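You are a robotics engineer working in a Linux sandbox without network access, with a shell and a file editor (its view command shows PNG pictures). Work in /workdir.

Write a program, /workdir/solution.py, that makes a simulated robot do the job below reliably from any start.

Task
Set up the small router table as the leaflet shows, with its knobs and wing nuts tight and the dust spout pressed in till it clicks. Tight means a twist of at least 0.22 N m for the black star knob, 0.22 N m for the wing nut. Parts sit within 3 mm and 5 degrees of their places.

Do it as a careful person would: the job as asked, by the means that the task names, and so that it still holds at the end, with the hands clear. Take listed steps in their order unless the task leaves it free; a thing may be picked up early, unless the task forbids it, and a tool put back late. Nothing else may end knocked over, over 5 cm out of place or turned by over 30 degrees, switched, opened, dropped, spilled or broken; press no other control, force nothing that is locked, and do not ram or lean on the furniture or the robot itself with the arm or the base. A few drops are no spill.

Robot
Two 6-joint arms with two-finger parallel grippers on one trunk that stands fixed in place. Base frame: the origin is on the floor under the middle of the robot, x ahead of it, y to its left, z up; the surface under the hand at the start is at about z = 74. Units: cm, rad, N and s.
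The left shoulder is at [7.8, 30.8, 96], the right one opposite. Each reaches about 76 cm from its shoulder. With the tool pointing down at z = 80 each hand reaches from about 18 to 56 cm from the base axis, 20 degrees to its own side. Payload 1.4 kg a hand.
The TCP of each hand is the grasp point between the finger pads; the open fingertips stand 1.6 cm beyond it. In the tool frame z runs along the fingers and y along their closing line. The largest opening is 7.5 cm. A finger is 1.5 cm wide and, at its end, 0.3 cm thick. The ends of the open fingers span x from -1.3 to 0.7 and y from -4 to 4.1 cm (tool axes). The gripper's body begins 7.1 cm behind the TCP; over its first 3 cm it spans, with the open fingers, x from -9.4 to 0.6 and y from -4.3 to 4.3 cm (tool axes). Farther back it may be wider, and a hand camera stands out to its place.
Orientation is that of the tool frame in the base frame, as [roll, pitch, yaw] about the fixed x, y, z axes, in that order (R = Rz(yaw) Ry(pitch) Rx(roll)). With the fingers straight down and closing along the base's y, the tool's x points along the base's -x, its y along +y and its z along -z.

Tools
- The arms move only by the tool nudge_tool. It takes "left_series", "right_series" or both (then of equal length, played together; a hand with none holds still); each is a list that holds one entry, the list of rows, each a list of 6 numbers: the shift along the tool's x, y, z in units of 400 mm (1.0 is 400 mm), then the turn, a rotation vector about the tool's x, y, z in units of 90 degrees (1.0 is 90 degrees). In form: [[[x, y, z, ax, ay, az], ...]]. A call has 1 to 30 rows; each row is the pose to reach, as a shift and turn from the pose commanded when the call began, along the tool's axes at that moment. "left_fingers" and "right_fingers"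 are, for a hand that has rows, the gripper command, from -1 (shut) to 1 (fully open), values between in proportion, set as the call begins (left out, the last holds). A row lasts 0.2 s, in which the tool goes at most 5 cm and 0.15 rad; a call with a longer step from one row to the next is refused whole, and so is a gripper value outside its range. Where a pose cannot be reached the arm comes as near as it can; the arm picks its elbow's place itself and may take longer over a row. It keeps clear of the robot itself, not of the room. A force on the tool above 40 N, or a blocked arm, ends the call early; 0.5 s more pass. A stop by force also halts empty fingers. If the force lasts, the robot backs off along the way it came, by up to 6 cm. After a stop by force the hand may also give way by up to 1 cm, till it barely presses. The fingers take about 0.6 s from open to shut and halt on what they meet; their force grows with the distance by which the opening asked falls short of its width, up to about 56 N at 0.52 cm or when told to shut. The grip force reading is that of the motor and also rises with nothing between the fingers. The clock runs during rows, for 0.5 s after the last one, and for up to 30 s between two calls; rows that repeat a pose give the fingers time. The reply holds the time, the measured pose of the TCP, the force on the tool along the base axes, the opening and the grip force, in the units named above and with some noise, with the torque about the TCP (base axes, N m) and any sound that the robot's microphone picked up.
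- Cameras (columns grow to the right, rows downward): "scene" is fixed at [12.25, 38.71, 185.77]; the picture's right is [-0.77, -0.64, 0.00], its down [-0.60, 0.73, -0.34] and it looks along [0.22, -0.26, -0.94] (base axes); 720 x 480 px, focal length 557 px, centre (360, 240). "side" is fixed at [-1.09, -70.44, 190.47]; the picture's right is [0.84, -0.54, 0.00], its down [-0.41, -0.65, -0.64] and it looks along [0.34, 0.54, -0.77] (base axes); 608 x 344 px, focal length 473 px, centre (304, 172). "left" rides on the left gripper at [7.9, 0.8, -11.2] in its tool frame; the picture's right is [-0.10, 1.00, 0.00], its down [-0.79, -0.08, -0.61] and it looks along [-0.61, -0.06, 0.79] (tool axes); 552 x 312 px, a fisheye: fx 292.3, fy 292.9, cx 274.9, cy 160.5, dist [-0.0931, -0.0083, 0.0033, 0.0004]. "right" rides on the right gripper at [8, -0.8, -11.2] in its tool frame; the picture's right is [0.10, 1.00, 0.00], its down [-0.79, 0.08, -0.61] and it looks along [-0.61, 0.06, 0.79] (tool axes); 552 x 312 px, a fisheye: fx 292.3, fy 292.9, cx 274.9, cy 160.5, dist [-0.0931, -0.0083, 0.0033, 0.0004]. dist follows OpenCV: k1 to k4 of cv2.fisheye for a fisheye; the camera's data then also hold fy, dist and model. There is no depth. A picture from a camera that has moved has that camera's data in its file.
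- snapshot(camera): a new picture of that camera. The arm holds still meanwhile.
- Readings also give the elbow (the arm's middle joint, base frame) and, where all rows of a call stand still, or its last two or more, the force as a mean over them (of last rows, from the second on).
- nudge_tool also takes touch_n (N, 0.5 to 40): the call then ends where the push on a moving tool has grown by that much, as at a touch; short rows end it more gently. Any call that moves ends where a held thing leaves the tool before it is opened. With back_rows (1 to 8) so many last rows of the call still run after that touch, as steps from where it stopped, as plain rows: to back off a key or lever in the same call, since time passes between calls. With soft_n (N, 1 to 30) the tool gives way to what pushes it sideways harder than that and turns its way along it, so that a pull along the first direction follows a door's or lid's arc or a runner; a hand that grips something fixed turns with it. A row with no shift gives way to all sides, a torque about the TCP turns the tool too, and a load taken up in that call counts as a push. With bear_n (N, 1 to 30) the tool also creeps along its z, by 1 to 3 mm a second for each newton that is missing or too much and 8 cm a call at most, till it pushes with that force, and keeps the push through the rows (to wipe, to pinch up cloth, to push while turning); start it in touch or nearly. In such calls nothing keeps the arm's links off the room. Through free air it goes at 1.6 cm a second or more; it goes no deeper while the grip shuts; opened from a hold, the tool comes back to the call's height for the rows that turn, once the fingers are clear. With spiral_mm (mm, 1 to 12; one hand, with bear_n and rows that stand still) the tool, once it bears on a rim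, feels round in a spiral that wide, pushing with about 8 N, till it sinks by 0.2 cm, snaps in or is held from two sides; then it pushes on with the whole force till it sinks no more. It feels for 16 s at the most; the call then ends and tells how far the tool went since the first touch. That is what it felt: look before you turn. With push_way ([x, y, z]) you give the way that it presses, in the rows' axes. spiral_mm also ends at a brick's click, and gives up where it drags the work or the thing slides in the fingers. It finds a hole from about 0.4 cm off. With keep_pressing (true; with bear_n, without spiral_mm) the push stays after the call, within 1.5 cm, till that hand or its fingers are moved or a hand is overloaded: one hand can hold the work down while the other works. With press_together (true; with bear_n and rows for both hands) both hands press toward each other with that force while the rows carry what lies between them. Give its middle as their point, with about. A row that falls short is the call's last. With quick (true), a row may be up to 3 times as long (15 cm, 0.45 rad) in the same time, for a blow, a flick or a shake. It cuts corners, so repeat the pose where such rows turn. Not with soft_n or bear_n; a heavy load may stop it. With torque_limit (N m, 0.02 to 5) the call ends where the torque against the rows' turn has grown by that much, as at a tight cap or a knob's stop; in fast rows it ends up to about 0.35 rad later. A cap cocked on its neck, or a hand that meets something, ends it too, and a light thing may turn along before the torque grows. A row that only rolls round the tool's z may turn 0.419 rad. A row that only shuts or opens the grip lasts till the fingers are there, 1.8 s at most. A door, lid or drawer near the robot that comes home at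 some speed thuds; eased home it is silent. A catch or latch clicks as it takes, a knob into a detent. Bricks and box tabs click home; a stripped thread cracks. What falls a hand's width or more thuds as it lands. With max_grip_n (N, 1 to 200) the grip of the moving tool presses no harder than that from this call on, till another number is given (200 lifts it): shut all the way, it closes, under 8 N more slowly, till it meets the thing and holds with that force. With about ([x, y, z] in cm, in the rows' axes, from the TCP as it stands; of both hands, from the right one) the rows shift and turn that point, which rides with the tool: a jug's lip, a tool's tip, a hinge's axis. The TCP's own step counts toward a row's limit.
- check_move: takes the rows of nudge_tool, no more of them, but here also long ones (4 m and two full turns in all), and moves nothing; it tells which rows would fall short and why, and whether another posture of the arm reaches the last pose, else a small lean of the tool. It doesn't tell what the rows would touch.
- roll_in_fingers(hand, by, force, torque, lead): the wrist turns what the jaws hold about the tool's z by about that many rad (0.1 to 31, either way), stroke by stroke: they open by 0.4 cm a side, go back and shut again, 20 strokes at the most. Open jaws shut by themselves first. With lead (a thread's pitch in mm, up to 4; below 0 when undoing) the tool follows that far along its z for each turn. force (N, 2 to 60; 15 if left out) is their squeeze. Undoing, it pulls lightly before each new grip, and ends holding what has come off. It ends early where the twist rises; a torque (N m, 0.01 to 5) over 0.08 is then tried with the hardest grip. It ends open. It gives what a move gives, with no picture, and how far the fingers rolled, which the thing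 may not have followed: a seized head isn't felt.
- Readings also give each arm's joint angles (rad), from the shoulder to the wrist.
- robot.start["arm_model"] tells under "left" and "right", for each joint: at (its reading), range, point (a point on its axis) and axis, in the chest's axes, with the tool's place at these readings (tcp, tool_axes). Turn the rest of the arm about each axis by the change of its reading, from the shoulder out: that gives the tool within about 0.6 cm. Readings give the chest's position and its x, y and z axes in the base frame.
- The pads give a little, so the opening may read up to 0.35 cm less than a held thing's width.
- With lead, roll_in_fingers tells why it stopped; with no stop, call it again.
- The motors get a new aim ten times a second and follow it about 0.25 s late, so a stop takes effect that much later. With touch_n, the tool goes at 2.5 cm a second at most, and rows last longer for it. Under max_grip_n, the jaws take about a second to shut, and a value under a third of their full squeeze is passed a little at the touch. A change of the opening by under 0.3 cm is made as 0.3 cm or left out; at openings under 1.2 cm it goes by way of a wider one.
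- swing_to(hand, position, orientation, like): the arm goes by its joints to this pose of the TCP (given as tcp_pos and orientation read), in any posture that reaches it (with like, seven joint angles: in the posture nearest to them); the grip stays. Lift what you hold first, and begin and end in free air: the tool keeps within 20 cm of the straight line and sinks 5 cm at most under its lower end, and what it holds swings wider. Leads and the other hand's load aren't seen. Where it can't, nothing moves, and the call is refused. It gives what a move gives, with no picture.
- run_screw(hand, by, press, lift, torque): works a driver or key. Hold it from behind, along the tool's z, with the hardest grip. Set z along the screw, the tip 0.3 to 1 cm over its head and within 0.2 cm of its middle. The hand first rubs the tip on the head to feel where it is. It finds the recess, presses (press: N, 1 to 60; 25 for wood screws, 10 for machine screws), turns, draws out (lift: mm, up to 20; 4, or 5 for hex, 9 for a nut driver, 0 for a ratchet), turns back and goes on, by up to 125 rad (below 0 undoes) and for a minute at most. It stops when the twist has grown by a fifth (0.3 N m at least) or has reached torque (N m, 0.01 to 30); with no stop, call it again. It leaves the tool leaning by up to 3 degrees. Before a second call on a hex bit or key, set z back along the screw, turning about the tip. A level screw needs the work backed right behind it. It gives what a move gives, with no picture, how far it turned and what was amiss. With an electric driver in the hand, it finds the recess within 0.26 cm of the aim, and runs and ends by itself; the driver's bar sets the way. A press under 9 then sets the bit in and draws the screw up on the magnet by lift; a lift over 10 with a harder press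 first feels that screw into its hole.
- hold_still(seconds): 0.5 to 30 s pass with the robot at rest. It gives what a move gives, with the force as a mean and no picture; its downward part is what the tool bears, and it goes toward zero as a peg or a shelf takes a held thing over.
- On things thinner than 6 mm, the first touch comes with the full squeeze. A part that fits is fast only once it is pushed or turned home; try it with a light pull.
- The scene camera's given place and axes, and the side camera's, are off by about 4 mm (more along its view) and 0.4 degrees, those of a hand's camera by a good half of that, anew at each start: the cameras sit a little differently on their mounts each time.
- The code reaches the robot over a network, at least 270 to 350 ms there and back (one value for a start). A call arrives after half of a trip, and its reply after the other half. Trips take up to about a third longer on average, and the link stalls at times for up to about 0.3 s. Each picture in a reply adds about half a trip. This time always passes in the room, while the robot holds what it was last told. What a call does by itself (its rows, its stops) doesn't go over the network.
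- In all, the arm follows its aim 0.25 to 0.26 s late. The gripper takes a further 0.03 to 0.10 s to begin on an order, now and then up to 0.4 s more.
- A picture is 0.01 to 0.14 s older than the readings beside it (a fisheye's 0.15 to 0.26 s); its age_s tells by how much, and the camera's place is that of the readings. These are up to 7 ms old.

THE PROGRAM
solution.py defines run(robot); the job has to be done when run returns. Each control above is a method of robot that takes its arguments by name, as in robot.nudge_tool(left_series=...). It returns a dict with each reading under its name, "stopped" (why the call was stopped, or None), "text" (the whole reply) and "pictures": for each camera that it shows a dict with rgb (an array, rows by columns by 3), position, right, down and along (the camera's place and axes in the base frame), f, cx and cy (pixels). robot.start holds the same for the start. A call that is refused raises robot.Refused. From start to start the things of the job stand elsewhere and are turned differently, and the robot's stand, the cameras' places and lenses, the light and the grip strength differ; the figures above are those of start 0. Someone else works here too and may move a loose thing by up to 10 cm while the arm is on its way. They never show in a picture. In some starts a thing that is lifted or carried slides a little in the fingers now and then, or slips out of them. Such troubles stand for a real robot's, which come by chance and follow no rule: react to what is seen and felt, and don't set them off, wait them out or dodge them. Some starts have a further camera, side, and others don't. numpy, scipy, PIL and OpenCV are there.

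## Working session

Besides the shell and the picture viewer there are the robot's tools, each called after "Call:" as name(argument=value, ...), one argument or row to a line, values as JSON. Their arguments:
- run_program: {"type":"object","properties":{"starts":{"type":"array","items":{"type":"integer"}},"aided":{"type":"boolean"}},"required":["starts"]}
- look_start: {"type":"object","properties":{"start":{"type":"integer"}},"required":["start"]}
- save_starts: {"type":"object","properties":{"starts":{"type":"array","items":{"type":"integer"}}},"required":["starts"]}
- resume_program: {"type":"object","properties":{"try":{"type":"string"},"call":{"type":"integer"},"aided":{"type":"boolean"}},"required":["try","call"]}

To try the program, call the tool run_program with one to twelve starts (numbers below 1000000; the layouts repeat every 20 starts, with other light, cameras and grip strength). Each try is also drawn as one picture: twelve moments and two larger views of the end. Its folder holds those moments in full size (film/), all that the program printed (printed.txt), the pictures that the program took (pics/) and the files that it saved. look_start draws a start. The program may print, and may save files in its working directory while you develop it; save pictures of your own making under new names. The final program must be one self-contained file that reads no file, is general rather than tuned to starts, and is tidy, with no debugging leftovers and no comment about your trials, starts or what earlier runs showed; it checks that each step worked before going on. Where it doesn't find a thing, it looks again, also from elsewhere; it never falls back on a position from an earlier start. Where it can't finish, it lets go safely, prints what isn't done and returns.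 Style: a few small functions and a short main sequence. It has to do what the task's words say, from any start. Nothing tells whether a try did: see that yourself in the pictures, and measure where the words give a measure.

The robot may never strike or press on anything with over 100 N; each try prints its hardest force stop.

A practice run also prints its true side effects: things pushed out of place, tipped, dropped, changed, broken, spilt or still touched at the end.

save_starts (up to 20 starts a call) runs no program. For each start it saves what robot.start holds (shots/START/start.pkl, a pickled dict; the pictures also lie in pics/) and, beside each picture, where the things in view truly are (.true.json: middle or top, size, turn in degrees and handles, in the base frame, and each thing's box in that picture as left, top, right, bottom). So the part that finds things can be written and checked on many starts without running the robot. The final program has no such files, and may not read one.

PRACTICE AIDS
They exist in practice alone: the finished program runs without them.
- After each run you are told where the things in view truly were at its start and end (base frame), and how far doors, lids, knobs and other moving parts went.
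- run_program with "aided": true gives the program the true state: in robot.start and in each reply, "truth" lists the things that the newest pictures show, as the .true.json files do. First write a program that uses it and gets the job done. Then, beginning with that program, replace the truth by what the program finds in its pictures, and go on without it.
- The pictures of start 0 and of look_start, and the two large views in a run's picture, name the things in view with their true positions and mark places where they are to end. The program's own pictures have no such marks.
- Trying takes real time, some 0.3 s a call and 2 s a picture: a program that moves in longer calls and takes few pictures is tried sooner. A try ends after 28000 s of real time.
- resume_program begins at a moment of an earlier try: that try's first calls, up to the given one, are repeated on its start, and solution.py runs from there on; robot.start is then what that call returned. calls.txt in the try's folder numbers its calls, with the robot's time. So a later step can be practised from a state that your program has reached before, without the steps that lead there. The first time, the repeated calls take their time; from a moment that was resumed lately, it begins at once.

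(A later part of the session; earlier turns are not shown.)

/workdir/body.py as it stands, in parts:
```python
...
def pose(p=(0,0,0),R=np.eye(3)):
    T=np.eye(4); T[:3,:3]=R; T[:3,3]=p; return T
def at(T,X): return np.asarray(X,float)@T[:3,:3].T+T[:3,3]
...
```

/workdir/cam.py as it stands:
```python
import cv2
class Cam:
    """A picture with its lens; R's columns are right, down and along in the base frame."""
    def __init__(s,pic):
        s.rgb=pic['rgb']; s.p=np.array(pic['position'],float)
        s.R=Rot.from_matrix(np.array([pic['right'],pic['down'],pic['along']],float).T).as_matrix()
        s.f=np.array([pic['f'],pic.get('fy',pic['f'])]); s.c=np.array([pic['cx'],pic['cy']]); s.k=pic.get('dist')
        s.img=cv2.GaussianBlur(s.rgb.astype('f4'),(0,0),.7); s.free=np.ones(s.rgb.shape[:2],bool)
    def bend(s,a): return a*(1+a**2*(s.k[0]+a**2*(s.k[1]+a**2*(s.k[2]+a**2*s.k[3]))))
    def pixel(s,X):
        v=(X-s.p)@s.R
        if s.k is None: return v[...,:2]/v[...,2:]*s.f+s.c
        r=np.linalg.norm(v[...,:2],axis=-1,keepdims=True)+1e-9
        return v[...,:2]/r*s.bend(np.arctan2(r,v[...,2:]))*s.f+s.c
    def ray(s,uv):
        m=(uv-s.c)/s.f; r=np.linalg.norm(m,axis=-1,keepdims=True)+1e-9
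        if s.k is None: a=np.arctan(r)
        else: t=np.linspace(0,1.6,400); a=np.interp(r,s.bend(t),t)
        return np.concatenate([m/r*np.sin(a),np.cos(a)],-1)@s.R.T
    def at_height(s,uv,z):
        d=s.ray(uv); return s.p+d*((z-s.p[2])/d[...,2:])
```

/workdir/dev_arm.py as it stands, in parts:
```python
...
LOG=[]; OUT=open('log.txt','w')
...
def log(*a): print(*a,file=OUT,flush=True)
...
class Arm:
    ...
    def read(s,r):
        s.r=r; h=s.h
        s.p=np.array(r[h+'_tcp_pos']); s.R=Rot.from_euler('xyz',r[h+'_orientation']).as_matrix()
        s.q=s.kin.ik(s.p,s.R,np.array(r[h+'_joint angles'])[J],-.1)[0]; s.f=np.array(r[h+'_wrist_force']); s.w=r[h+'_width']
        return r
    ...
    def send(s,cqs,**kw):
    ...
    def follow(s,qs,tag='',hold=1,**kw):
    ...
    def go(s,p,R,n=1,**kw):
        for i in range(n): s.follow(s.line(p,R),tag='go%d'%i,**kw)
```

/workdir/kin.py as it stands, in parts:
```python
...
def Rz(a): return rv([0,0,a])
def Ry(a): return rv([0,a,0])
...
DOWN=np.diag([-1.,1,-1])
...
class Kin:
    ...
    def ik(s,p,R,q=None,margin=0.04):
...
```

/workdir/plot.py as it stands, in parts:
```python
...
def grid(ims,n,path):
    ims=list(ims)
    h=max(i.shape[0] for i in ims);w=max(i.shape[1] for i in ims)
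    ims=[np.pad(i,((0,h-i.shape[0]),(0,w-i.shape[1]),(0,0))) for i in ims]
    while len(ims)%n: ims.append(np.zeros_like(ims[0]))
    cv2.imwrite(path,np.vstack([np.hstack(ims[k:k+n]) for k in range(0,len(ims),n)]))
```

```bash
cd /workdir && cat ba.py t1.py t2.py t3.py main.py; ls view runs/*; python3 -c "
import pickle
d=pickle.load(open('shots/0/start.pkl','rb')); print(d.keys())"; cat shots/0/pics/000_scene.true.json | head -c 5000
```

```text
exec(open('devlib.py').read())
def bundle(make,P,free,views,sigmas=(5,4,3,2,2,1.5,1,1),intr=False,sd=(2,2,2,.2,.2,.2),verbose=True,sel=None):
    """views: dicts cam,T,key(camera id),T0"""
    keys=sorted({v['key'] for v in views}) if intr else []
    ni=4; npar=len(free)+ni*len(keys); tot=np.zeros(npar)
    for sigma in sigmas:
        b=make(P); b.E=np.c_[b.E,np.arange(len(b.E))]
        dE=[]
        for k in free:
            b2=make({**P,k:P[k]+1e-4}); dE.append((b2.E[:,:3]-b.E[:,:3])/1e-4 if len(b2.E)==len(b.E) else 0*b.E[:,:3])
        rows=[]
        for v in views:
            cam,T=v['cam'],v['T']; E=b.seen(cam,T,v.get('others',()))
            if sel: E=E[sel(E)]
            if len(E)<8: rows.append(None); continue
            X,uv,n=normals(cam,T,E); d,w=offsets(cam,uv,n,sigma); A=jac(cam,X,uv,n,T[:3,3]); idx=E[:,-1].astype(int)
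            B=np.zeros((len(E),npar))
            for i in range(len(free)): B[:,i]=((dE[i][idx]@T[:3,:3].T)*A[:,:3]).sum(1)
            if intr:
                o=len(free)+ni*keys.index(v['key']); m=(uv-cam.c); r2=((m/cam.f)**2).sum(1)
                B[:,o]=(m*n).sum(1); B[:,o+1:o+3]=n*100; B[:,o+3]=(m*n).sum(1)*r2
            rows.append([A,B,d,w,np.zeros(6),E])
        y=np.zeros(npar); 
        for it in range(4):
            S=np.diag(np.r_[np.full(len(free),4.),np.full(npar-len(free),1/.05**2)]); g=np.zeros(npar); keep=[]
            for v,r in zip(views,rows):
                if r is None: keep.append(None); continue
                A,B,d,w,x,E=r; u=w/(1+((d-A@x-B@y)/(.5*sigma))**2)**2; W=np.diag(1/np.square(v.get('sd',sd))); e=between(v.get('T0',v['T']),v['T'])
                Hi=inv((A.T*u)@A+W); AB=(A.T*u)@B; ga=A.T@(u*d)-W@e
                S+=(B.T*u)@B-AB.T@Hi@AB; g+=B.T@(u*d)-AB.T@Hi@ga; keep.append((Hi,AB,ga))
            y=np.linalg.solve(S,g)
            for r,k in zip(rows,keep):
                if r: r[4]=k[0]@(k[2]-k[1]@y)
        tot+=y
        for i,k in enumerate(free): P[k]=P[k]+y[i]
        for v,r in zip(views,rows):
            if r is None: v['q']=0; continue
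            v['T']=moved(v['T'],r[4]); res=r[2]-r[0]@r[4]-r[1]@y; v['q']=(r[3]*(np.abs(res)<.8)).mean(); v['res']=(r[5],res,r[3]); v['H']=inv(keep[views.index(v)][0]) if False else None
            if intr:
                o=len(free)+ni*keys.index(v['key']); c=v['cam']; c.f=c.f*(1+y[o]); c.c=c.c+100*y[o+1:o+3]; c.k=np.array(c.k)+[y[o+3],0,0,0]
    if verbose:
        C=np.sqrt(np.diag(inv(S)))*.4
        print(' '.join(f'{k}={P[k]:.3f}({C[i]:.3f})' for i,k in enumerate(free)),'| q',np.round(np.mean([v['q'] for v in views]),3))
        for i,k in enumerate(keys): print(k,(tot[len(free)+ni*i:][:ni]*100).round(2),(C[len(free)+ni*i:][:ni]*100).round(2))
    return P
exec(open('devlib.py').read())
def table(P):
    b=Body(.5).prism(oblong(-16,16,-11,11),-1.2,0)
    b.mark(ring(P['rr'],0,P['ry'],40),0).mark(ring(P['hr'],0,P['ry']),0)
    for y in (P['b1'],P['b2']): b.mark(ring(P['br'],P['bx'],y,12),0)
    for x in (-1,1):
        b.prism(ring(.4,x*P['sx'],P['sy'],12),0,P['sh']); b.prism(ring(.3,x*P['fx'],P['fy'],12),0,P['fh'])
    return b
P=dict(rr=2.55,ry=1,hr=1.25,b1=-1.2,b2=-4,br=.42,bx=-12.5,sx=11,sy=7.8,sh=3.1,fx=3.5,fy=-7,fh=3.2)
def score(body,cam,Ts,E):
    X=np.einsum('mij,nj->mni',Ts[:,:3,:3],E[:,:3])+Ts[:,None,:3,3]; uv=cam.pixel(X)
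    n=normals(cam,Ts[0],E)[2]
    g=np.linalg.norm(sample(cam.soft,uv+2*n)-sample(cam.soft,uv-2*n),axis=2)
    return np.minimum(g,80).mean(1)
if __name__=='__main__':
  out={}
  b=table(P)
  for st in (1,3,7,9):
    _,PP,T=pickle.load(open(f'runs/006_start{st}/log.pkl','rb')); t=things(T)['table'][0]
    T0=pose([*t['centre'][:2],82],Rz(np.radians(t['yaw'])))
    ims=[]
    for i,p in enumerate(PP):
        if p['tag']!='table': continue
        cam=rough_mask(Cam(p['pic'])); cam.soft=cv2.GaussianBlur(cam.img,(0,0),2)
        E=b.seen(cam,T0); E=E[E[:,2]==0]
        rng=np.random.default_rng(0); Tb=T0
        for sc in (1,.5,.25):
            # rotate about the camera
            Ts=np.array([Tb]+[pose(cam.p+rng.normal(size=3)*.5*sc,rv(rng.normal(size=3)*.04*sc))@pose(-cam.p)@Tb for _ in range(600)])
            Tb=Ts[score(b,cam,Ts,E).argmax()]
        Tf,q,H=refine(b,cam,Tb,[2,2,2,.2,.2,.2])
        C=T0@inv(Tf)   # correction of the camera
        tip=at(C,p['p'])-p['p']
        print(st,i,p['h'],f'{q:.2f}','tcp err',tip,'rot',np.degrees(Rot.from_matrix(C[:3,:3]).as_rotvec()),'q',p['q'])
        out[st,i]=(Tf,q,T0,H); ims.append(overlay(cam,[(b,Tf)],1))
    grid(ims,3,f'view/t{st}.png')
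  pickle.dump(out,open('tablefits.pkl','wb'))
exec(open('ba.py').read())
src=open('t1.py').read().split("if __name__")[0].split('\n',1)[1]; exec(src)
def table(P):
    b=Body(.5).prism(oblong(-16,16,-11,11),-.01,0); b.E=b.E[b.E[:,2]==0]
    b.mark(ring(P['rr'],0,P['ry'],40),P['rz']).mark(ring(P['hr'],0,P['ry']),P['rz'])
    for y in (P['b1'],P['b2']): b.mark(ring(P['br'],P['bx'],y,12),0)
    for x in (-1,1):
        b.prism(ring(P['sr'],x*P['sx'],P['sy'],12),0,P['sh']); b.prism(ring(P['fr'],x*P['fx'],P['fy'],12),0,P['fh'])
    return b
P.update(rz=0,sr=.4,fr=.3,sy=7.6,sh=2.7,fh=3.0)
F=pickle.load(open('tablefits.pkl','rb')); V=[]
for st in (1,3,7,9):
    _,PP,T=pickle.load(open(f'runs/006_start{st}/log.pkl','rb'))
    for i,p in enumerate(PP):
        if (st,i) in F: V.append(dict(cam=rough_mask(Cam(p['pic'])),T=F[st,i][0],key=(st,p['h']),p=p,Tt=F[st,i][2],i=i))
bundle(table,P,list(P),V,sigmas=(6,6,5,5,4,4,3,3,2,2,1.5,1,1),intr=False)
bundle(table,P,list(P),V,sigmas=(6,5,4,3,2,1.5,1,1),intr=False)
for v in V[:30]:
    C=v['Tt']@inv(v['T']); print(v['key'],v['i'],f"{v['q']:.2f}",at(C,v['p']['p'])-v['p']['p'],np.degrees(Rot.from_matrix(C[:3,:3]).as_rotvec()))
grid([overlay(v['cam'],[(table(P),v['T'])],1.5) for v in V if v['key']==(9,'left')][:6],2,'view/a.png')
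out=[]
for v in V:
    T,q,H=refine(table(P),v['cam'],v['T'],[2,2,2,.2,.2,.2],sigmas=(1,1))
    out.append(dict(key=v['key'],i=v['i'],T=T,q=q,H=H,Tt=v['Tt'],camp=v['cam'].p,camR=v['cam'].R,p=v['p']['p'],R=v['p']['R'],jq=v['p']['q'],cq=v['p']['cq']))
pickle.dump(out,open('tablefits2.pkl','wb'))
exec(open('devlib.py').read())
from scipy.optimize import least_squares
O=pickle.load(open('tablefits2.pkl','rb'))
def run(mode,show=False):
  tot=[]
  for st in (1,3,7,9):
    k=Kin(pickle.load(open(f'shots/{st}/start.pkl','rb')),'left')
    V=[o for o in O if o['key']==(st,'left') and o['q']>.8 and np.sqrt(np.diag(inv(o['H'])))[3:].max()<.012]
    def errs(x):
        out=[]
        for o in V:
            q=o['jq']; dq=x[:6].copy()
            p,R,P,A=k.fk(q,True)
            if 'b' in mode: dq+=x[18:24]*np.sign(o['cq']-q)*.1
            if 'f' in mode:
                tq=np.cross(A,P[3]*.5+p*.5-P)[:,2]/50; dq+=x[24:30]*tq*.3
            Tn=pose(p,R); M=inv(Tn)@pose(o['camp'],o['camR'])
            p2,R2=k.fk(q+dq); C=pose(p2,R2)@moved(M,x[6:12])
            Tt=moved(o['Tt'],x[12:18]); Tt[2,3]+=.2
            pred=pose(o['camp'],o['camR'])@inv(C)@Tt
            e=between(o['T'],pred)
            Cc=pred@inv(o['T']); out.append((e,at(Cc,o['p'])-o['p']))
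        return out
    sd=np.r_[[.06]*6,[.2]*3,[.005]*3,.5,.5,.3,.002,.002,.01,[.1]*12]
    def res(x): return np.r_[np.concatenate([np.linalg.cholesky(inv(inv(o['H'])*.25+np.diag([.03]*3+[.001]*3)**2)).T@e for o,(e,_) in zip(V,errs(x))]),x/sd]
    r=least_squares(res,np.zeros(30),loss='soft_l1',x_scale=sd); x=r.x
    E=errs(x); a=np.array([np.r_[t*10,e[3:]*1000] for e,t in E])
    print(mode,st,len(V),'cost',round(r.cost),'rms mm/mrad',np.sqrt((a**2).mean(0)),'dq',x[:6]*1000,'\n     cam',x[6:9],x[9:12]*1000,'tab',x[12:15],'b',x[18:24]*100,'f',x[24:30]*300)
    if show: print(a)
run('');run('b');run('f');run('bf')
PICS=[]
def run(robot):
    try: work(robot)
    finally: pickle.dump((LOG,PICS,robot.start['truth']),open('log.pkl','wb'))
def snap(a,tag,cam=None):
    cam=cam or a.h
    s=a.robot.snapshot(camera=cam); PICS.append(dict(tag=tag,h=cam,pic=s['pictures'][cam],p=a.p,R=a.R,q=a.q,cq=a.cq,w=a.w,truth=s.get('truth')))
def work(robot):
    L=Arm(robot,'left'); Rr=Arm(robot,'right')
    tb=[t for t in robot.start['truth']['things'] if 'small' in t['name']][0]['centre'] if isinstance(robot.start['truth'],dict) else [t for t in robot.start['truth'] if 'small' in t['name']][0]['centre']
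    mode={46.2:'A',48.6:'B',51.5:'C',46.9:'D',49.9:'A',46.4:'B',45.7:'C',49.6:'D'}[tb[0]]
    log(mode)
    L.go(np.array([tb[0]-8,tb[1],90.]),DOWN)
    for f in (1,.4,-.2,-.7,-1,1):
        L.send([L.cq]*3,fingers=f); snap(L,'fingers')
    rng=np.random.default_rng(1)
    for k in range(22):
        p=np.array([44,30,90.5])+rng.uniform(-1,1,3)*[6,12,1]; R=Rz(rng.uniform(-.6,.6))@DOWN
        if k%2: p=L.p+rng.normal(size=3)*.4; R=L.R
        want=L.kin.ik(p,R,L.q)[0]
        if mode=='A':
            L.go(p,R)
            for it in range(3):
                e=want-L.q; way=np.where(np.abs(e)>.001,np.sign(e),0); q0=L.q
                cq=np.where(way==0,L.q+L.lag(L.q,0*way),np.where(way==L.way,L.cq+e,want+L.lag(want,way)-way*.002))
                L.send([cq]*2); L.way=way; L.note('fix%d'%it,q0,want,way)
        if mode in 'BD':
            way=np.array([1,1,1,1,1,1]) if mode=='B' else np.array([1,1,1,-1,1,1]); corr=0
            if k%2==0: L.go(p,R)
            for it in range(3):
                q0=L.q; back=want-way*.008+L.lag(want,-way)+corr; end=want+L.lag(want,way)+corr
                L.send([back,back,end-way*.008,end-way*.003,end,end]); L.note('fix%d'%it,q0,want,way); corr=corr+want-L.q
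        if mode=='C':
            corr=0
            if k%2==0: L.go(p,R)
            for it in range(3):
                q0=L.q; way=np.array([1,1,-1,-1,1,1]); mid=want+L.lag(want,0*way)+corr
                A=(L.lag(want,way)-L.lag(want,-way))/2
                L.send([mid+(A*a+way*.004*a)*(-1)**i for i,a in enumerate([1.4,1.4,1.3,1.25,1.2,1.1,1,.9,.7,0])],quick=True); L.note('fix%d'%it,q0,want,way); corr=corr+want-L.q
    L.go(np.array([28,22,98.]),DOWN)
    Rr.go(np.array([30,-12,100.]),Rz(1.5)@Ry(-.8)@DOWN)
    Rr.go(np.array([31,8,102.]),Rz(1.5)@Ry(-.8)@DOWN)
    for yaw in (0,1.5,-1.5):
        L.go(np.array([28,22,98.]),Rz(yaw)@DOWN); snap(L,'side','right'); PICS[-1]['other']=(Rr.p,Rr.R)
runs/002_start2:
calls.txt
film
film.png
pics
printed.txt
solution.py

runs/003_start2:
calls.txt
film
film.png
pics
printed.txt
solution.py

runs/004_start1:
calls.txt
film
film.png
pics
printed.txt
solution.py

runs/004_start4:
calls.txt
film
film.png
pics
printed.txt
solution.py

runs/004_start8:
calls.txt
film
film.png
pics
printed.txt
solution.py

runs/005_start1:
calls.txt
film
film.png
log.pkl
pics
printed.txt
solution.py

runs/006_start1:
calls.txt
film
film.png
log.pkl
pics
printed.txt
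solution.py

runs/006_start3:
calls.txt
film
film.png
log.pkl
pics
printed.txt
solution.py

runs/006_start7:
calls.txt
film
film.png
log.pkl
pics
printed.txt
solution.py

runs/006_start9:
calls.txt
film
film.png
log.pkl
pics
printed.txt
solution.py

runs/007_start0:
calls.txt
film
film.png
log.pkl
log.txt
pics
printed.txt
solution.py

runs/007_start3:
calls.txt
film
film.png
log.pkl
log.txt
pics
printed.txt
solution.py

runs/007_start4:
calls.txt
film
film.png
log.pkl
log.txt
pics
printed.txt
solution.py

runs/007_start5:
calls.txt
film
film.png
log.pkl
log.txt
pics
printed.txt
solution.py

view:
a.png
b.png
c.png
m0.png
m12.png
m18.png
m6.png
t1.png
t3.png
t7.png
t9.png
dict_keys(['stopped', 'text', 'time_s', 'left_tcp_pos', 'left_orientation', 'left_wrist_force', 'left_moment', 'left_width', 'left_gripper_force', 'left_joint angles', 'left_elbow', 'right_tcp_pos', 'right_orientation', 'right_wrist_force', 'right_moment', 'right_width', 'right_gripper_force', 'right_joint angles', 'right_elbow', 'chest position', 'chest axes', 'pictures', 'arm_model'])
{"time_s": 0.0, "things": [{"name": "small router table", "centre": [46.2, 12.2, 79.6], "size": [32.0, 22.0, 11.2], "yaw": -87.0, "tilt": 0, "foot_top_z": [74.0, 85.2], "box": [219, 133, 403, 316]}, {"name": "router fence", "centre": [43.1, 36.5, 76.4], "size": [30.0, 9.4, 4.8], "yaw": 0.0, "tilt": 0, "foot_top_z": [74.0, 78.8], "box": [178, 258, 307, 395]}, {"name": "orange bit guard", "centre": [55.1, -30.9, 75.3], "size": [7.0, 4.0, 3.6], "yaw": 141.0, "tilt": 21, "foot_top_z": [72.9, 77.7], "box": [397, 56, 419, 90]}, {"name": "red stop block", "centre": [37.9, -12.8, 75.8], "size": [2.8, 4.8, 3.6], "yaw": -45.0, "tilt": 0, "foot_top_z": [74.0, 77.6], "box": [407, 159, 431, 177]}, {"name": "wooden riser", "centre": [34.7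, 46.5, 74.6], "size": [11.0, 3.6, 1.2], "yaw": -21.0, "tilt": 0, "foot_top_z": [74.0, 75.2], "box": [238, 394, 265, 426]}, {"name": "yellow featherboard", "centre": [51.5, 57.8, 74.6], "size": [11.0, 5.6, 1.2], "yaw": 5.0, "tilt": 0, "foot_top_z": [74.0, 75.2], "box": [112, 357, 172, 413]}, {"name": "thick white washer", "centre": [44.6, -14.5, 74.4], "size": [2.4, 2.3, 0.8], "yaw": -84.0, "tilt": 0, "foot_top_z": [74.0, 74.8], "box": [393, 144, 404, 155]}, {"name": "thick white washer", "centre": [69.5, -16.1, 74.4], "size": [2.4, 2.3, 0.8], "yaw": -118.0, "tilt": 0, "foot_top_z": [74.0, 74.8], "box": [316, 80, 325, 90]}, {"name": "black dust spout", "centre": [61.8, 51.1, 75.9], "size": [4.0, 4.0, 5.2], "yaw": 178.0, "tilt": 94, "foot_top_z": [73.7, 78.1], "box": [113, 309, 133, 333]}, {"name": "black star knob", "centre": [37.5, -27.7, 75.3], "size": [3.6, 4.2, 2.6], "yaw": 117.0, "tilt": 0, "foot_top_z": [74.0, 76.6], "box": [450, 115, 469, 133]}, {"name": "wing nut", "centre": [37.4, -19.2, 74.7], "size": [3.6, 1.4, 2.2], "yaw": 59.0, "tilt": 90, "foot_top_z": [74.0, 75.4], "box": [428, 146, 444, 158]}, {"name": "black star knob", "centre": [45.5, -31.2, 75.3], "size": [3.6, 4.2, 2.6], "yaw": -180.0, "tilt": 0, "foot_top_z": [74.0, 76.6], "box": [431, 86, 450, 103]}, {"name": "wing nut", "centre": [30.5, -14.4, 74.7], "size": [3.6, 1.4, 2.2], "yaw": 149.0, "tilt": 90, "foot_top_z": [74.0, 75.4], "box": [442, 179, 455, 194]}]}
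```

View /workdir/start0/pics/000_scene.png

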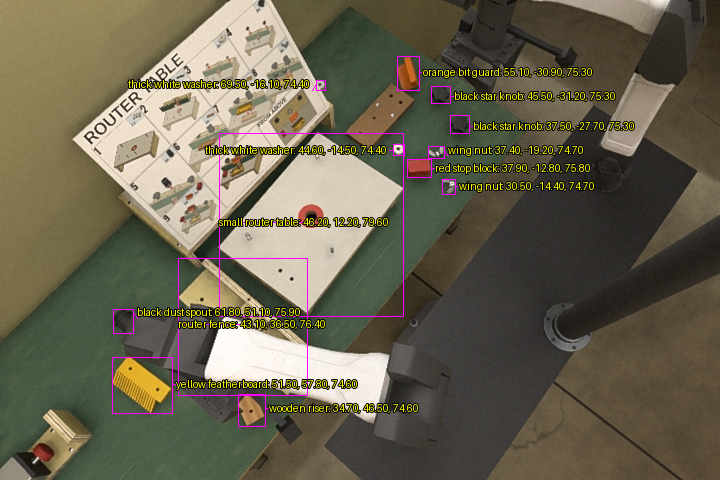

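```bash
cd /workdir && cat > v1.py <<'E'
exec(open('devlib.py').read())
L,PP,T=pickle.load(open('runs/007_start0/log.pkl','rb'))
print([(p['tag'],p['w']) for p in PP])
grid([p['pic']['rgb'][:,:,::-1] for p in PP],3,'view/a.png')
E
python3 v1.py
```

```text
[('fingers', 7.5), ('fingers', 5.29), ('fingers', 3.0), ('fingers', 1.09), ('fingers', 0.0), ('fingers', 7.5), ('side', 7.5), ('side', 7.5), ('side', 7.5)]
```

View /workdir/view/a.png

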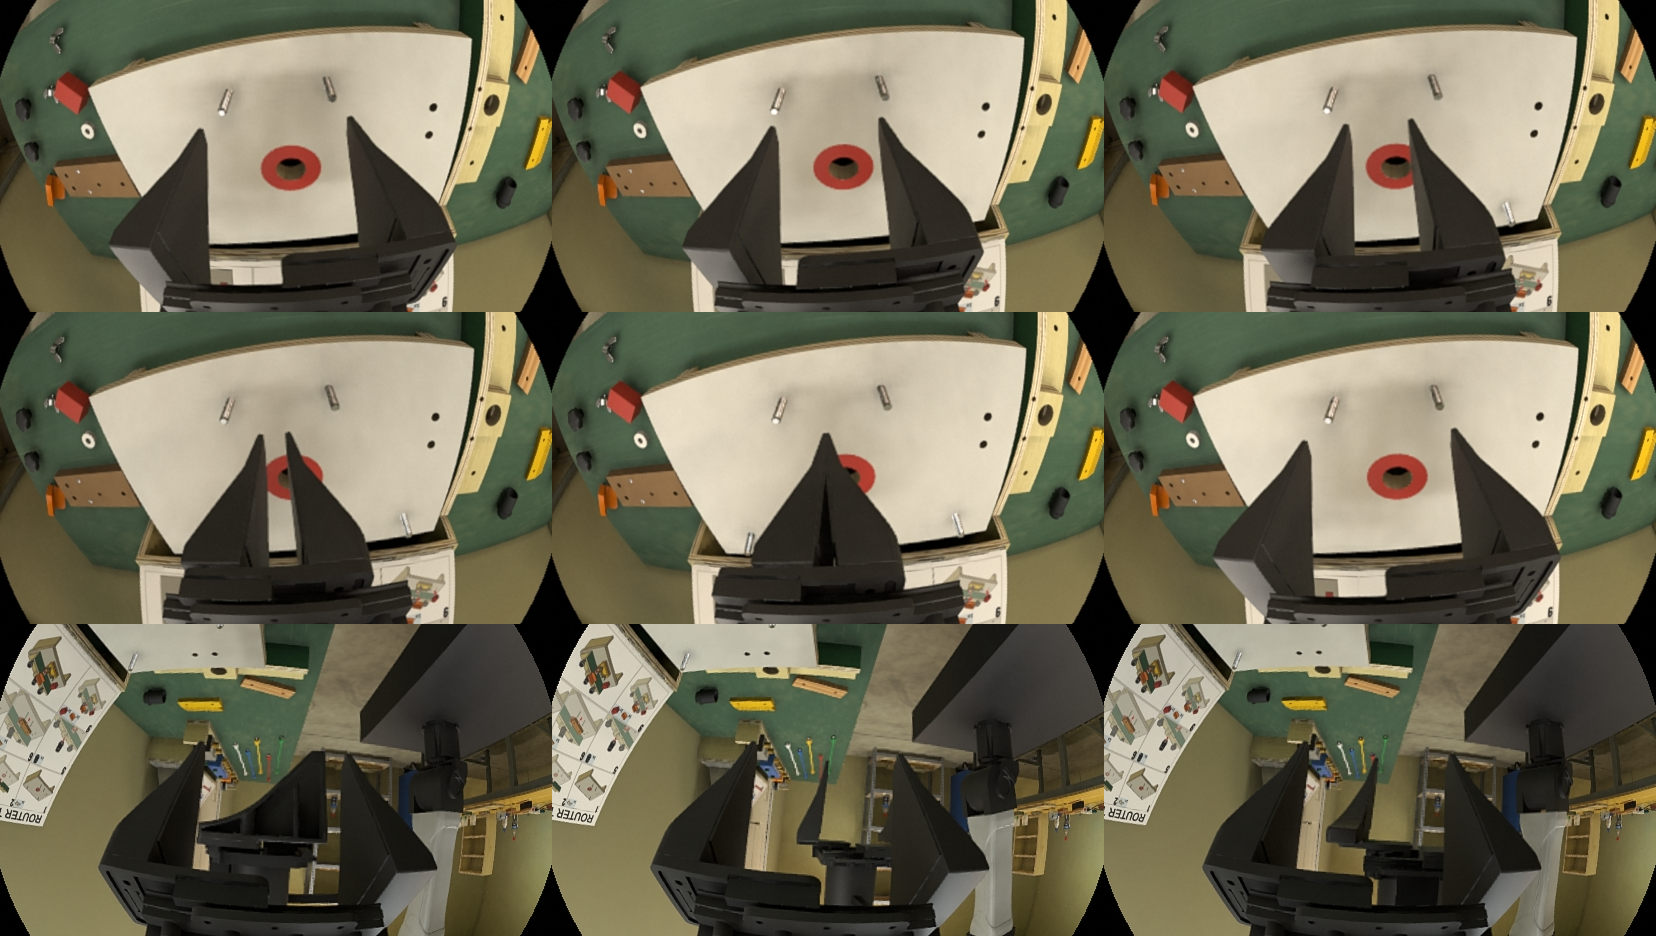

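```bash
cd /workdir && cat > v2.py <<'E'
exec(open('devlib.py').read())
for st in range(20):
    T={}
    for f in glob.glob(f'shots/{st}/pics/*.true.json'):
        for t in json.load(open(f))['things']: T[(t['name'],tuple(t['centre']))]=t
    tb=[t for t in T.values() if 'small' in t['name']][0]
    S=pickle.load(open(f'shots/{st}/start.pkl','rb'))
    P=pose(tb['centre'],Rz(np.radians(tb['yaw'])))
    d=[np.linalg.norm(at(P,[x,y,0])[:2]-[6,30]) for x,y in [(11,7.15),(-11,7.15),(0,8.5),(3.5,-7.7),(-3.5,-7.7)]]
    print(st,tb['centre'][:2],tb['yaw'],np.round(d),' '.join(f"{t['name'].split()[-1][:3]}({t['centre'][0]:.0f},{t['centre'][1]:.0f})" for t in sorted(T.values(),key=lambda t:t['name']) if t is not tb))
E
python3 v2.py
```

```text
0 [46.2, 12.2] -87.0 [56. 47. 52. 39. 36.] spo(62,51) kno(38,-28) kno(46,-31) gua(55,-31) blo(38,-13) fen(43,36) was(45,-14) was(70,-16) nut(37,-19) nut(30,-14) ris(35,46) fea(52,58)
1 [40.1, 22.8] -84.0 [46. 40. 43. 29. 26.] spo(58,73) kno(43,-19) kno(31,-23) gua(38,-5) blo(36,-15) fen(48,50) lea(69,22) was(56,5) was(28,-11) nut(45,-5) nut(65,-8) ris(34,71) fea(45,61)
2 [35.3, 16.8] -92.0 [44. 37. 40. 27. 24.] spo(62,56) kno(37,-11) kno(32,-20) gua(53,-18) blo(29,-8) fen(38,42) lea(64,17) was(51,10) was(22,-4) nut(51,-30) nut(26,-18) ris(37,71) fea(48,62)
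3 [48.6, 16.2] -87.0 [56. 49. 53. 39. 36.] spo(40,50) kno(45,-6) kno(46,-26) gua(48,-15) blo(61,-27) fen(49,41) was(41,-16) was(36,-6) nut(33,-0) nut(37,-26) ris(38,69) fea(57,54)
4 [51.5, 16.6] -91.0 [58. 53. 56. 41. 39.] spo(66,56) kno(49,-21) kno(41,-5) gua(38,-27) blo(45,-14) fen(49,42) was(57,-28) was(36,20) nut(39,-12) nut(41,-22) ris(41,63) fea(51,60)
5 [46.9, 14.6] -91.0 [55. 48. 52. 38. 35.] spo(66,60) kno(38,-8) kno(61,-27) gua(49,-24) blo(64,-17) fen(53,44) was(37,-21) was(43,-11) nut(30,8) nut(72,-12) ris(40,67) fea(51,61)
6 [50.3, 14.7] 91.0 [37. 46. 39. 53. 55.] spo(72,43) kno(42,-23) kno(45,-11) gua(40,-34) blo(64,-19) fen(48,41) was(34,-18) was(53,-32) nut(64,-8) nut(37,-6) ris(45,53) fea(66,58)
7 [49.9, 24.1] -87.0 [54. 51. 53. 38. 36.] spo(63,61) kno(44,-6) kno(48,3) gua(40,-21) blo(64,-21) fen(49,47) was(51,-8) was(34,6) nut(36,-4) nut(45,-13) ris(41,68) fea(52,63)
8 [46.4, 17.2] -91.0 [53. 48. 51. 36. 34.] spo(38,56) kno(49,-3) kno(42,-7) gua(42,-26) blo(50,-10) fen(50,43) was(70,-24) was(71,-8) nut(53,-22) nut(40,-14) ris(49,69) fea(76,48)
9 [45.7, 23.7] -88.0 [50. 47. 49. 34. 32.] spo(63,65) kno(37,-1) kno(52,-23) gua(38,-19) blo(42,-11) fen(43,47) was(49,4) was(31,-18) nut(33,-8) nut(66,-17) ris(30,67) fea(42,60)
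10 [49.6, 27.5] -84.0 [53. 50. 52. 37. 36.] spo(73,60) kno(46,-16) kno(32,7) gua(48,-4) blo(38,-21) fen(49,52) was(44,7) was(36,-10) nut(53,-19) nut(67,-6) ris(39,63) fea(63,78)
11 [44.8, 32.2] -84.0 [48. 47. 47. 32. 31.] spo(72,65) kno(47,8) kno(49,-13) gua(45,-3) blo(63,10) fen(50,58) was(45,-6) was(34,8) nut(35,-4) nut(35,-15) ris(36,74) fea(49,78)
12 [42.3, 28.5] -83.0 [46. 43. 45. 30. 28.] spo(51,72) kno(42,1) kno(28,-7) gua(43,-8) blo(55,-12) fen(42,57) was(38,-6) was(36,-13) nut(33,4) nut(70,3) ris(31,76) fea(40,74)
13 [55.0, 26.7] -95.0 [57. 58. 58. 41. 42.] spo(38,50) kno(38,22) kno(53,4) gua(44,-11) blo(45,2) fen(64,60) was(48,-4) was(47,-19) nut(54,-17) nut(58,-10) ris(49,71) fea(47,55)
14 [48.9, 28.2] -82.0 [53. 49. 51. 36. 35.] spo(72,58) kno(36,-9) kno(49,3) gua(69,-5) blo(42,-5) fen(49,54) was(50,-17) was(45,-18) nut(53,-11) nut(71,-14) ris(39,78) fea(52,69)
15 [44.7, 17.5] -87.0 [52. 45. 49. 35. 32.] spo(67,46) kno(42,-19) kno(52,-28) gua(36,-8) blo(64,-11) fen(43,53) lea(69,17) was(61,-18) was(29,-6) nut(41,-4) nut(43,-12) ris(32,43) fea(59,67)
16 [45.5, 22.3] -91.0 [50. 47. 49. 34. 32.] spo(56,57) kno(39,1) kno(50,-23) gua(28,9) blo(61,-4) fen(44,47) was(37,-6) was(28,-20) nut(32,-4) nut(71,-13) ris(52,68) fea(35,70)
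17 [54.5, 14.5] -89.0 [62. 56. 59. 45. 43.] spo(55,59) kno(40,-14) kno(67,-33) gua(54,-15) blo(72,-23) fen(53,38) was(40,10) was(48,-15) nut(42,-33) nut(52,-28) ris(47,47) fea(69,55)
18 [39.0, 23.4] -88.0 [44. 40. 42. 27. 25.] spo(50,58) kno(25,2) kno(29,-6) gua(54,-6) blo(62,-15) fen(38,47) lea(64,22) was(23,21) was(37,-13) nut(25,-24) nut(37,-1) ris(36,67) fea(50,70)
19 [49.7, 26.0] -93.0 [53. 52. 52. 37. 36.] spo(50,71) kno(40,-2) kno(49,-11) gua(66,-2) blo(55,-22) fen(65,56) was(74,-10) was(32,-24) nut(36,4) nut(66,-10) ris(33,34) fea(40,60)
```

```bash
cd /workdir && cat > main.py <<'E'
PICS=[]
def run(robot):
    try: work(robot)
    finally: pickle.dump((LOG,PICS,robot.start['truth']),open('log.pkl','wb'))
def things(tr):
    T={}
    for t in (tr['things'] if isinstance(tr,dict) else tr): T.setdefault(t['name'].split()[-1],[]).append(t)
    return T
def snap(a,tag,cam=None):
    cam=cam or a.h
    s=a.robot.snapshot(camera=cam); PICS.append(dict(tag=tag,h=cam,pic=s['pictures'][cam],p=a.p,R=a.R,q=a.q,cq=a.cq,w=a.w,truth=s.get('truth')))
    return things(s['truth'])
def tool(a,p,tilt,roll=0):
    az=np.arctan2(p[1]-a.kin.pt[0][1],p[0]-6); return Rz(az)@Ry(-tilt)@DOWN@Rz(roll)
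def st(a,tag): log(tag,a.p,'f',a.f,'w',a.w,'lag',(a.cq-a.q)*1000,a.r['stopped'])
def drag(a,name,t,dz,back,tilt=1.0,roll=1.57):
    c=np.array(t['centre']); u=np.r_[c[:2]-a.kin.pt[0][:2],0]; u/=np.linalg.norm(u)
    R=tool(a,c,tilt,roll); tip=np.r_[c[:2],74+dz]-u*back; p=tip-R[:,2]*1.6
    log('ik',a.kin.ik(p,R,a.q))
    a.go(p-u*14+[0,0,12],R,fingers=-1); st(a,'pre'); a.go(p+[0,0,2]-u,R); st(a,'above'); snap(a,'above')
    a.go(p+[0,0,-1],R); st(a,'press'); log(snap(a,'press').get(name))
    p0=a.p; a.follow([a.kin.ik(p+[0,0,-1.5]-u*k,R,a.q)[0] for k in np.linspace(.5,14,24)]); st(a,'dragged'); log(snap(a,'dragged').get(name))
    a.go(a.p+[0,0,8],R); log(snap(a,'after').get(name))
def work(robot):
    L=Arm(robot,'left'); Rr=Arm(robot,'right'); T=things(robot.start['truth']); tb=T['table'][0]
    mode={54.5:'A',44.8:'B',49.6:'C',46.4:'D',49.7:'E'}[tb['centre'][0]]
    if mode=='A':
        s=np.r_[tb['centre'][:2],84.6]+Rz(np.radians(tb['yaw']))@[3.5,-7.68,0]; R=tool(L,s,0)
        L.go(s+[0,0,4],R,fingers=-.2); L.go(s,R); L.send([L.cq]*5,fingers=-1); st(L,'grip'); snap(L,'grip')
        for k in range(4):
            L.follow([L.kin.ik(s+[-3*k-d,0,0],R,L.q)[0] for d in np.linspace(.5,3,6)]); st(L,'pull'); log(snap(L,'pull')['table'])
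        L.go(L.p,R); L.send([L.cq]*4,fingers=0); L.go(L.p+[0,0,8],R)
    if mode=='B': drag(L,'spout',T['spout'][0],3.9,0)
    if mode=='C': drag(L,'featherboard',T['featherboard'][0],1.2,1)
    if mode=='E': drag(Rr,'washer',max(T['washer'],key=lambda t:t['centre'][0]),.8,0)
    if mode=='D':
        p=np.array([58,-38,84.]); R=tool(Rr,p,1.1); Rr.go(p+[0,0,6],R,fingers=-1)
        for k in range(9): Rr.go(p-[0,0,k],R); st(Rr,'down'); log(Rr.p+Rr.R@[8,-.8,-11.2])
        snap(Rr,'low'); Rr.go(p+[0,0,6],R)
E
cat kin.py dev_arm.py main.py > solution.py
```

```text
(no output)
```

Call:
run_program(
  starts=[17,11,10,8,19],
  aided=true,
)

```text
start 17: the program ran to its end; ended at 27 s after 17 calls; force stops 0; side effects: none; picture: runs/008_start17/film.png
truly, at the start (base frame, cm): small router table middle [54.5, 14.5, 79.6], turned -89.0 degrees; router fence middle [52.9, 37.8, 76.4], turned -2.0 degrees; orange bit guard middle [54.5, -14.9, 75.3], turned -20.0 degrees; red stop block middle [72.4, -22.7, 75.8], turned -175.0 degrees; wooden riser middle [46.7, 46.8, 74.6], turned 176.0 degrees; yellow featherboard middle [69.2, 54.7, 74.6], turned 151.0 degrees; thick white washer middle [39.7, 10.3, 74.4], turned -80.0 degrees; thick white washer middle [47.9, -14.7, 74.4], turned 116.0 degrees; black dust spout middle [55.1, 58.9, 75.9], turned 66.0 degrees; black star knob middle [40.4, -13.5, 75.3], turned -11.0 degrees; wing nut middle [42.5, -33.3, 74.7], turned 21.0 degrees; black star knob middle [66.9, -32.6, 75.3], turned -107.0 degrees; wing nut middle [51.9, -28.3, 74.7], turned 110.0 degrees
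truly, at the end (base frame, cm): small router table middle [46.4, 14.1, 79.6], turned -84.0 degrees; router fence middle [52.9, 37.8, 76.4], turned -2.0 degrees; orange bit guard middle [54.5, -14.9, 75.3], turned -20.0 degrees; red stop block middle [72.4, -22.7, 75.8], turned -175.0 degrees; wooden riser middle [46.7, 46.8, 74.6], turned 176.0 degrees; yellow featherboard middle [69.2, 54.7, 74.6], turned 151.0 degrees; thick white washer middle [39.7, 10.3, 74.4], turned -80.0 degrees; thick white washer middle [47.9, -14.7, 74.4], turned 116.0 degrees; black dust spout middle [55.1, 58.9, 75.9], turned 66.0 degrees; black star knob middle [40.4, -13.5, 75.3], turned -11.0 degrees; wing nut middle [42.5, -33.3, 74.7], turned 21.0 degrees; black star knob middle [66.9, -32.6, 75.3], turned -107.0 degrees; wing nut middle [51.9, -28.3, 74.7], turned 110.0 degrees; router table leaflet middle [79.3, 12.0, 96.3], turned -90.0 degrees

start 11: the program ran to its end; ended at 20 s after 14 calls; force stops 3, the hardest at 47 N; side effects: none; picture: runs/008_start11/film.png
truly, at the start (base frame, cm): small router table middle [44.8, 32.2, 79.6], turned -84.0 degrees; router fence middle [50.1, 58.3, 76.4], turned 7.0 degrees; orange bit guard middle [44.7, -3.2, 75.3], turned 122.0 degrees; red stop block middle [63.1, 9.5, 75.8], turned -171.0 degrees; wooden riser middle [36.2, 74.2, 74.6], turned 59.0 degrees; yellow featherboard middle [48.7, 77.5, 74.6], turned -56.0 degrees; thick white washer middle [44.6, -6.3, 74.4], turned -24.0 degrees; thick white washer middle [33.8, 8.5, 74.4], turned -107.0 degrees; black dust spout middle [72.4, 65.0, 75.9], turned -51.0 degrees; black star knob middle [47.3, 8.3, 75.3], turned 99.0 degrees;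 wing nut middle [35.1, -4.0, 74.7], turned -42.0 degrees; black star knob middle [49.2, -12.9, 75.3], turned 91.0 degrees; wing nut middle [35.4, -14.9, 74.7], turned -23.0 degrees
truly, at the end (base frame, cm): small router table middle [44.5, 32.2, 79.6], turned -84.0 degrees; router fence middle [50.1, 58.3, 76.4], turned 7.0 degrees; orange bit guard middle [44.7, -3.2, 75.3], turned 122.0 degrees; red stop block middle [63.1, 9.5, 75.8], turned -171.0 degrees; wooden riser middle [36.2, 74.2, 74.6], turned 59.0 degrees; yellow featherboard middle [48.7, 77.5, 74.6], turned -56.0 degrees; thick white washer middle [44.6, -6.3, 74.4], turned -24.0 degrees; thick white washer middle [33.8, 8.5, 74.4], turned -107.0 degrees; black dust spout middle [76.9, 59.5, 75.9], turned -91.0 degrees; black star knob middle [47.3, 8.3, 75.3], turned 99.0 degrees; wing nut middle [35.1, -4.0, 74.7], turned -42.0 degrees; black star knob middle [49.2, -12.9, 75.3], turned 91.0 degrees; wing nut middle [35.4, -14.9, 74.7], turned -23.0 degrees; router table leaflet middle [68.8, 36.5, 96.3], turned -110.0 degrees

start 10: the program ran to its end; ended at 22 s after 11 calls; force stops 0; side effects: none; picture: runs/008_start10/film.png
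truly, at the start (base frame, cm): small router table middle [49.6, 27.5, 79.6], turned -84.0 degrees; router fence middle [48.6, 51.9, 76.4], turned 0.0 degrees; orange bit guard middle [47.8, -4.5, 75.3], turned 51.0 degrees; red stop block middle [37.8, -21.4, 75.8], turned -125.0 degrees; wooden riser middle [39.0, 63.0, 74.6], turned -153.0 degrees; yellow featherboard middle [63.0, 77.8, 74.6], turned -156.0 degrees; thick white washer middle [43.9, 6.7, 74.4], turned 166.0 degrees; thick white washer middle [35.8, -9.7, 74.4], turned 137.0 degrees; black dust spout middle [73.1, 59.6, 75.9], turned 25.0 degrees; black star knob middle [46.1, -15.5, 75.3], turned 97.0 degrees; wing nut middle [53.1, -19.3, 74.7], turned -28.0 degrees; black star knob middle [32.4, 6.7, 75.3], turned -100.0 degrees; wing nut middle [67.4, -6.5, 74.7], turned 159.0 degrees
truly, at the end (base frame, cm): small router table middle [49.6, 27.5, 79.6], turned -84.0 degrees; router fence middle [48.6, 51.9, 76.4], turned 0.0 degrees; orange bit guard middle [47.8, -4.5, 75.3], turned 51.0 degrees; red stop block middle [37.8, -21.4, 75.8], turned -125.0 degrees; wooden riser middle [39.0, 63.0, 74.6], turned -153.0 degrees; yellow featherboard middle [53.6, 70.2, 74.6], turned -172.0 degrees; thick white washer middle [43.9, 6.7, 74.4], turned 166.0 degrees; thick white washer middle [35.8, -9.7, 74.4], turned 137.0 degrees; black dust spout middle [73.1, 59.6, 75.9], turned 25.0 degrees; black star knob middle [46.1, -15.5, 75.3], turned 97.0 degrees; wing nut middle [53.1, -19.3, 74.7], turned -28.0 degrees; black star knob middle [32.4, 6.7, 75.3], turned -100.0 degrees; wing nut middle [67.4, -6.5, 74.7], turned 159.0 degrees; green hose plug middle [35.5, 94.4, 74.7], turned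 90.0 degrees; yellow hose plug middle [43.3, 98.4, 74.7], turned 90.0 degrees; white hose plug middle [51.1, 105.4, 74.7], turned 90.0 degrees

start 8: the program ran to its end; ended at 23 s after 14 calls; force stops 0; side effects: none; picture: runs/008_start8/film.png
truly, at the start (base frame, cm): small router table middle [46.4, 17.2, 79.6], turned -91.0 degrees; router fence middle [50.3, 42.9, 76.4], turned 10.0 degrees; orange bit guard middle [42.3, -25.7, 75.3], turned -104.0 degrees; red stop block middle [49.8, -9.9, 75.8], turned 164.0 degrees; wooden riser middle [48.9, 68.6, 74.6], turned -89.0 degrees; yellow featherboard middle [76.0, 48.4, 74.6], turned -101.0 degrees; thick white washer middle [70.4, -24.5, 74.4], turned -54.0 degrees; thick white washer middle [71.1, -8.0, 74.4], turned -54.0 degrees; black dust spout middle [38.0, 56.2, 75.9], turned -57.0 degrees; black star knob middle [49.4, -3.0, 75.3], turned 179.0 degrees; wing nut middle [52.8, -22.4, 74.7], turned 178.0 degrees; black star knob middle [42.4, -7.3, 75.3], turned -129.0 degrees; wing nut middle [40.4, -14.3, 74.7], turned 137.0 degrees
truly, at the end (base frame, cm): small router table middle [46.4, 17.2, 79.6], turned -91.0 degrees; router fence middle [50.3, 42.9, 76.4], turned 10.0 degrees; orange bit guard middle [42.3, -25.7, 75.3], turned -104.0 degrees; red stop block middle [49.8, -9.9, 75.8], turned 164.0 degrees; wooden riser middle [48.9, 68.6, 74.6], turned -89.0 degrees; yellow featherboard middle [76.0, 48.4, 74.6], turned -101.0 degrees; thick white washer middle [70.4, -24.5, 74.4], turned -54.0 degrees; thick white washer middle [71.1, -8.0, 74.4], turned -54.0 degrees; black dust spout middle [38.0, 56.2, 75.9], turned -57.0 degrees; black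 star knob middle [49.4, -3.0, 75.3], turned 179.0 degrees; wing nut middle [52.8, -22.4, 74.7], turned 178.0 degrees; black star knob middle [42.4, -7.3, 75.3], turned -129.0 degrees; wing nut middle [40.4, -14.3, 74.7], turned 137.0 degrees

start 19: the program ran to its end; ended at 22 s after 11 calls; force stops 0; side effects: none; picture: runs/008_start19/film.png
truly, at the start (base frame, cm): small router table middle [49.7, 26.0, 79.6], turned -93.0 degrees; router fence middle [65.2, 56.0, 76.4], turned 177.0 degrees; orange bit guard middle [65.8, -2.4, 75.3], turned -162.0 degrees; red stop block middle [54.8, -21.7, 75.8], turned 53.0 degrees; wooden riser middle [33.0, 33.5, 74.6], turned 104.0 degrees; yellow featherboard middle [40.2, 59.5, 74.6], turned -109.0 degrees; thick white washer middle [73.8, -9.8, 74.4], turned 7.0 degrees; thick white washer middle [32.4, -23.8, 74.4], turned 42.0 degrees; black dust spout middle [50.2, 71.4, 75.9], turned -153.0 degrees; black star knob middle [40.5, -2.0, 75.3], turned 1.0 degrees; wing nut middle [35.5, 4.2, 74.7], turned 157.0 degrees; black star knob middle [49.3, -11.0, 75.3], turned 176.0 degrees; wing nut middle [66.2, -9.5, 74.7], turned -168.0 degrees
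truly, at the end (base frame, cm): small router table middle [49.7, 26.0, 79.6], turned -93.0 degrees; router fence middle [65.2, 56.0, 76.4], turned 177.0 degrees; orange bit guard middle [65.8, -2.4, 75.3], turned -162.0 degrees; red stop block middle [52.8, -24.4, 75.4], turned -127.0 degrees; wooden riser middle [33.0, 33.5, 74.6], turned 104.0 degrees; yellow featherboard middle [40.2, 59.5, 74.6], turned -109.0 degrees; thick white washer middle [70.7, -10.3, 74.4], turned 5.0 degrees; thick white washer middle [32.4, -23.8, 74.4], turned 42.0 degrees; black dust spout middle [50.2, 71.4, 75.9], turned -153.0 degrees; black star knob middle [40.5, -2.0, 75.3], turned 1.0 degrees; wing nut middle [35.5, 4.2, 74.7], turned 157.0 degrees; black star knob middle [49.3, -11.0, 75.3], turned 176.0 degrees; wing nut middle [66.2, -9.5, 74.7], turned -168.0 degrees; router table leaflet middle [74.3, 22.0, 96.3], turned -90.0 degrees
```

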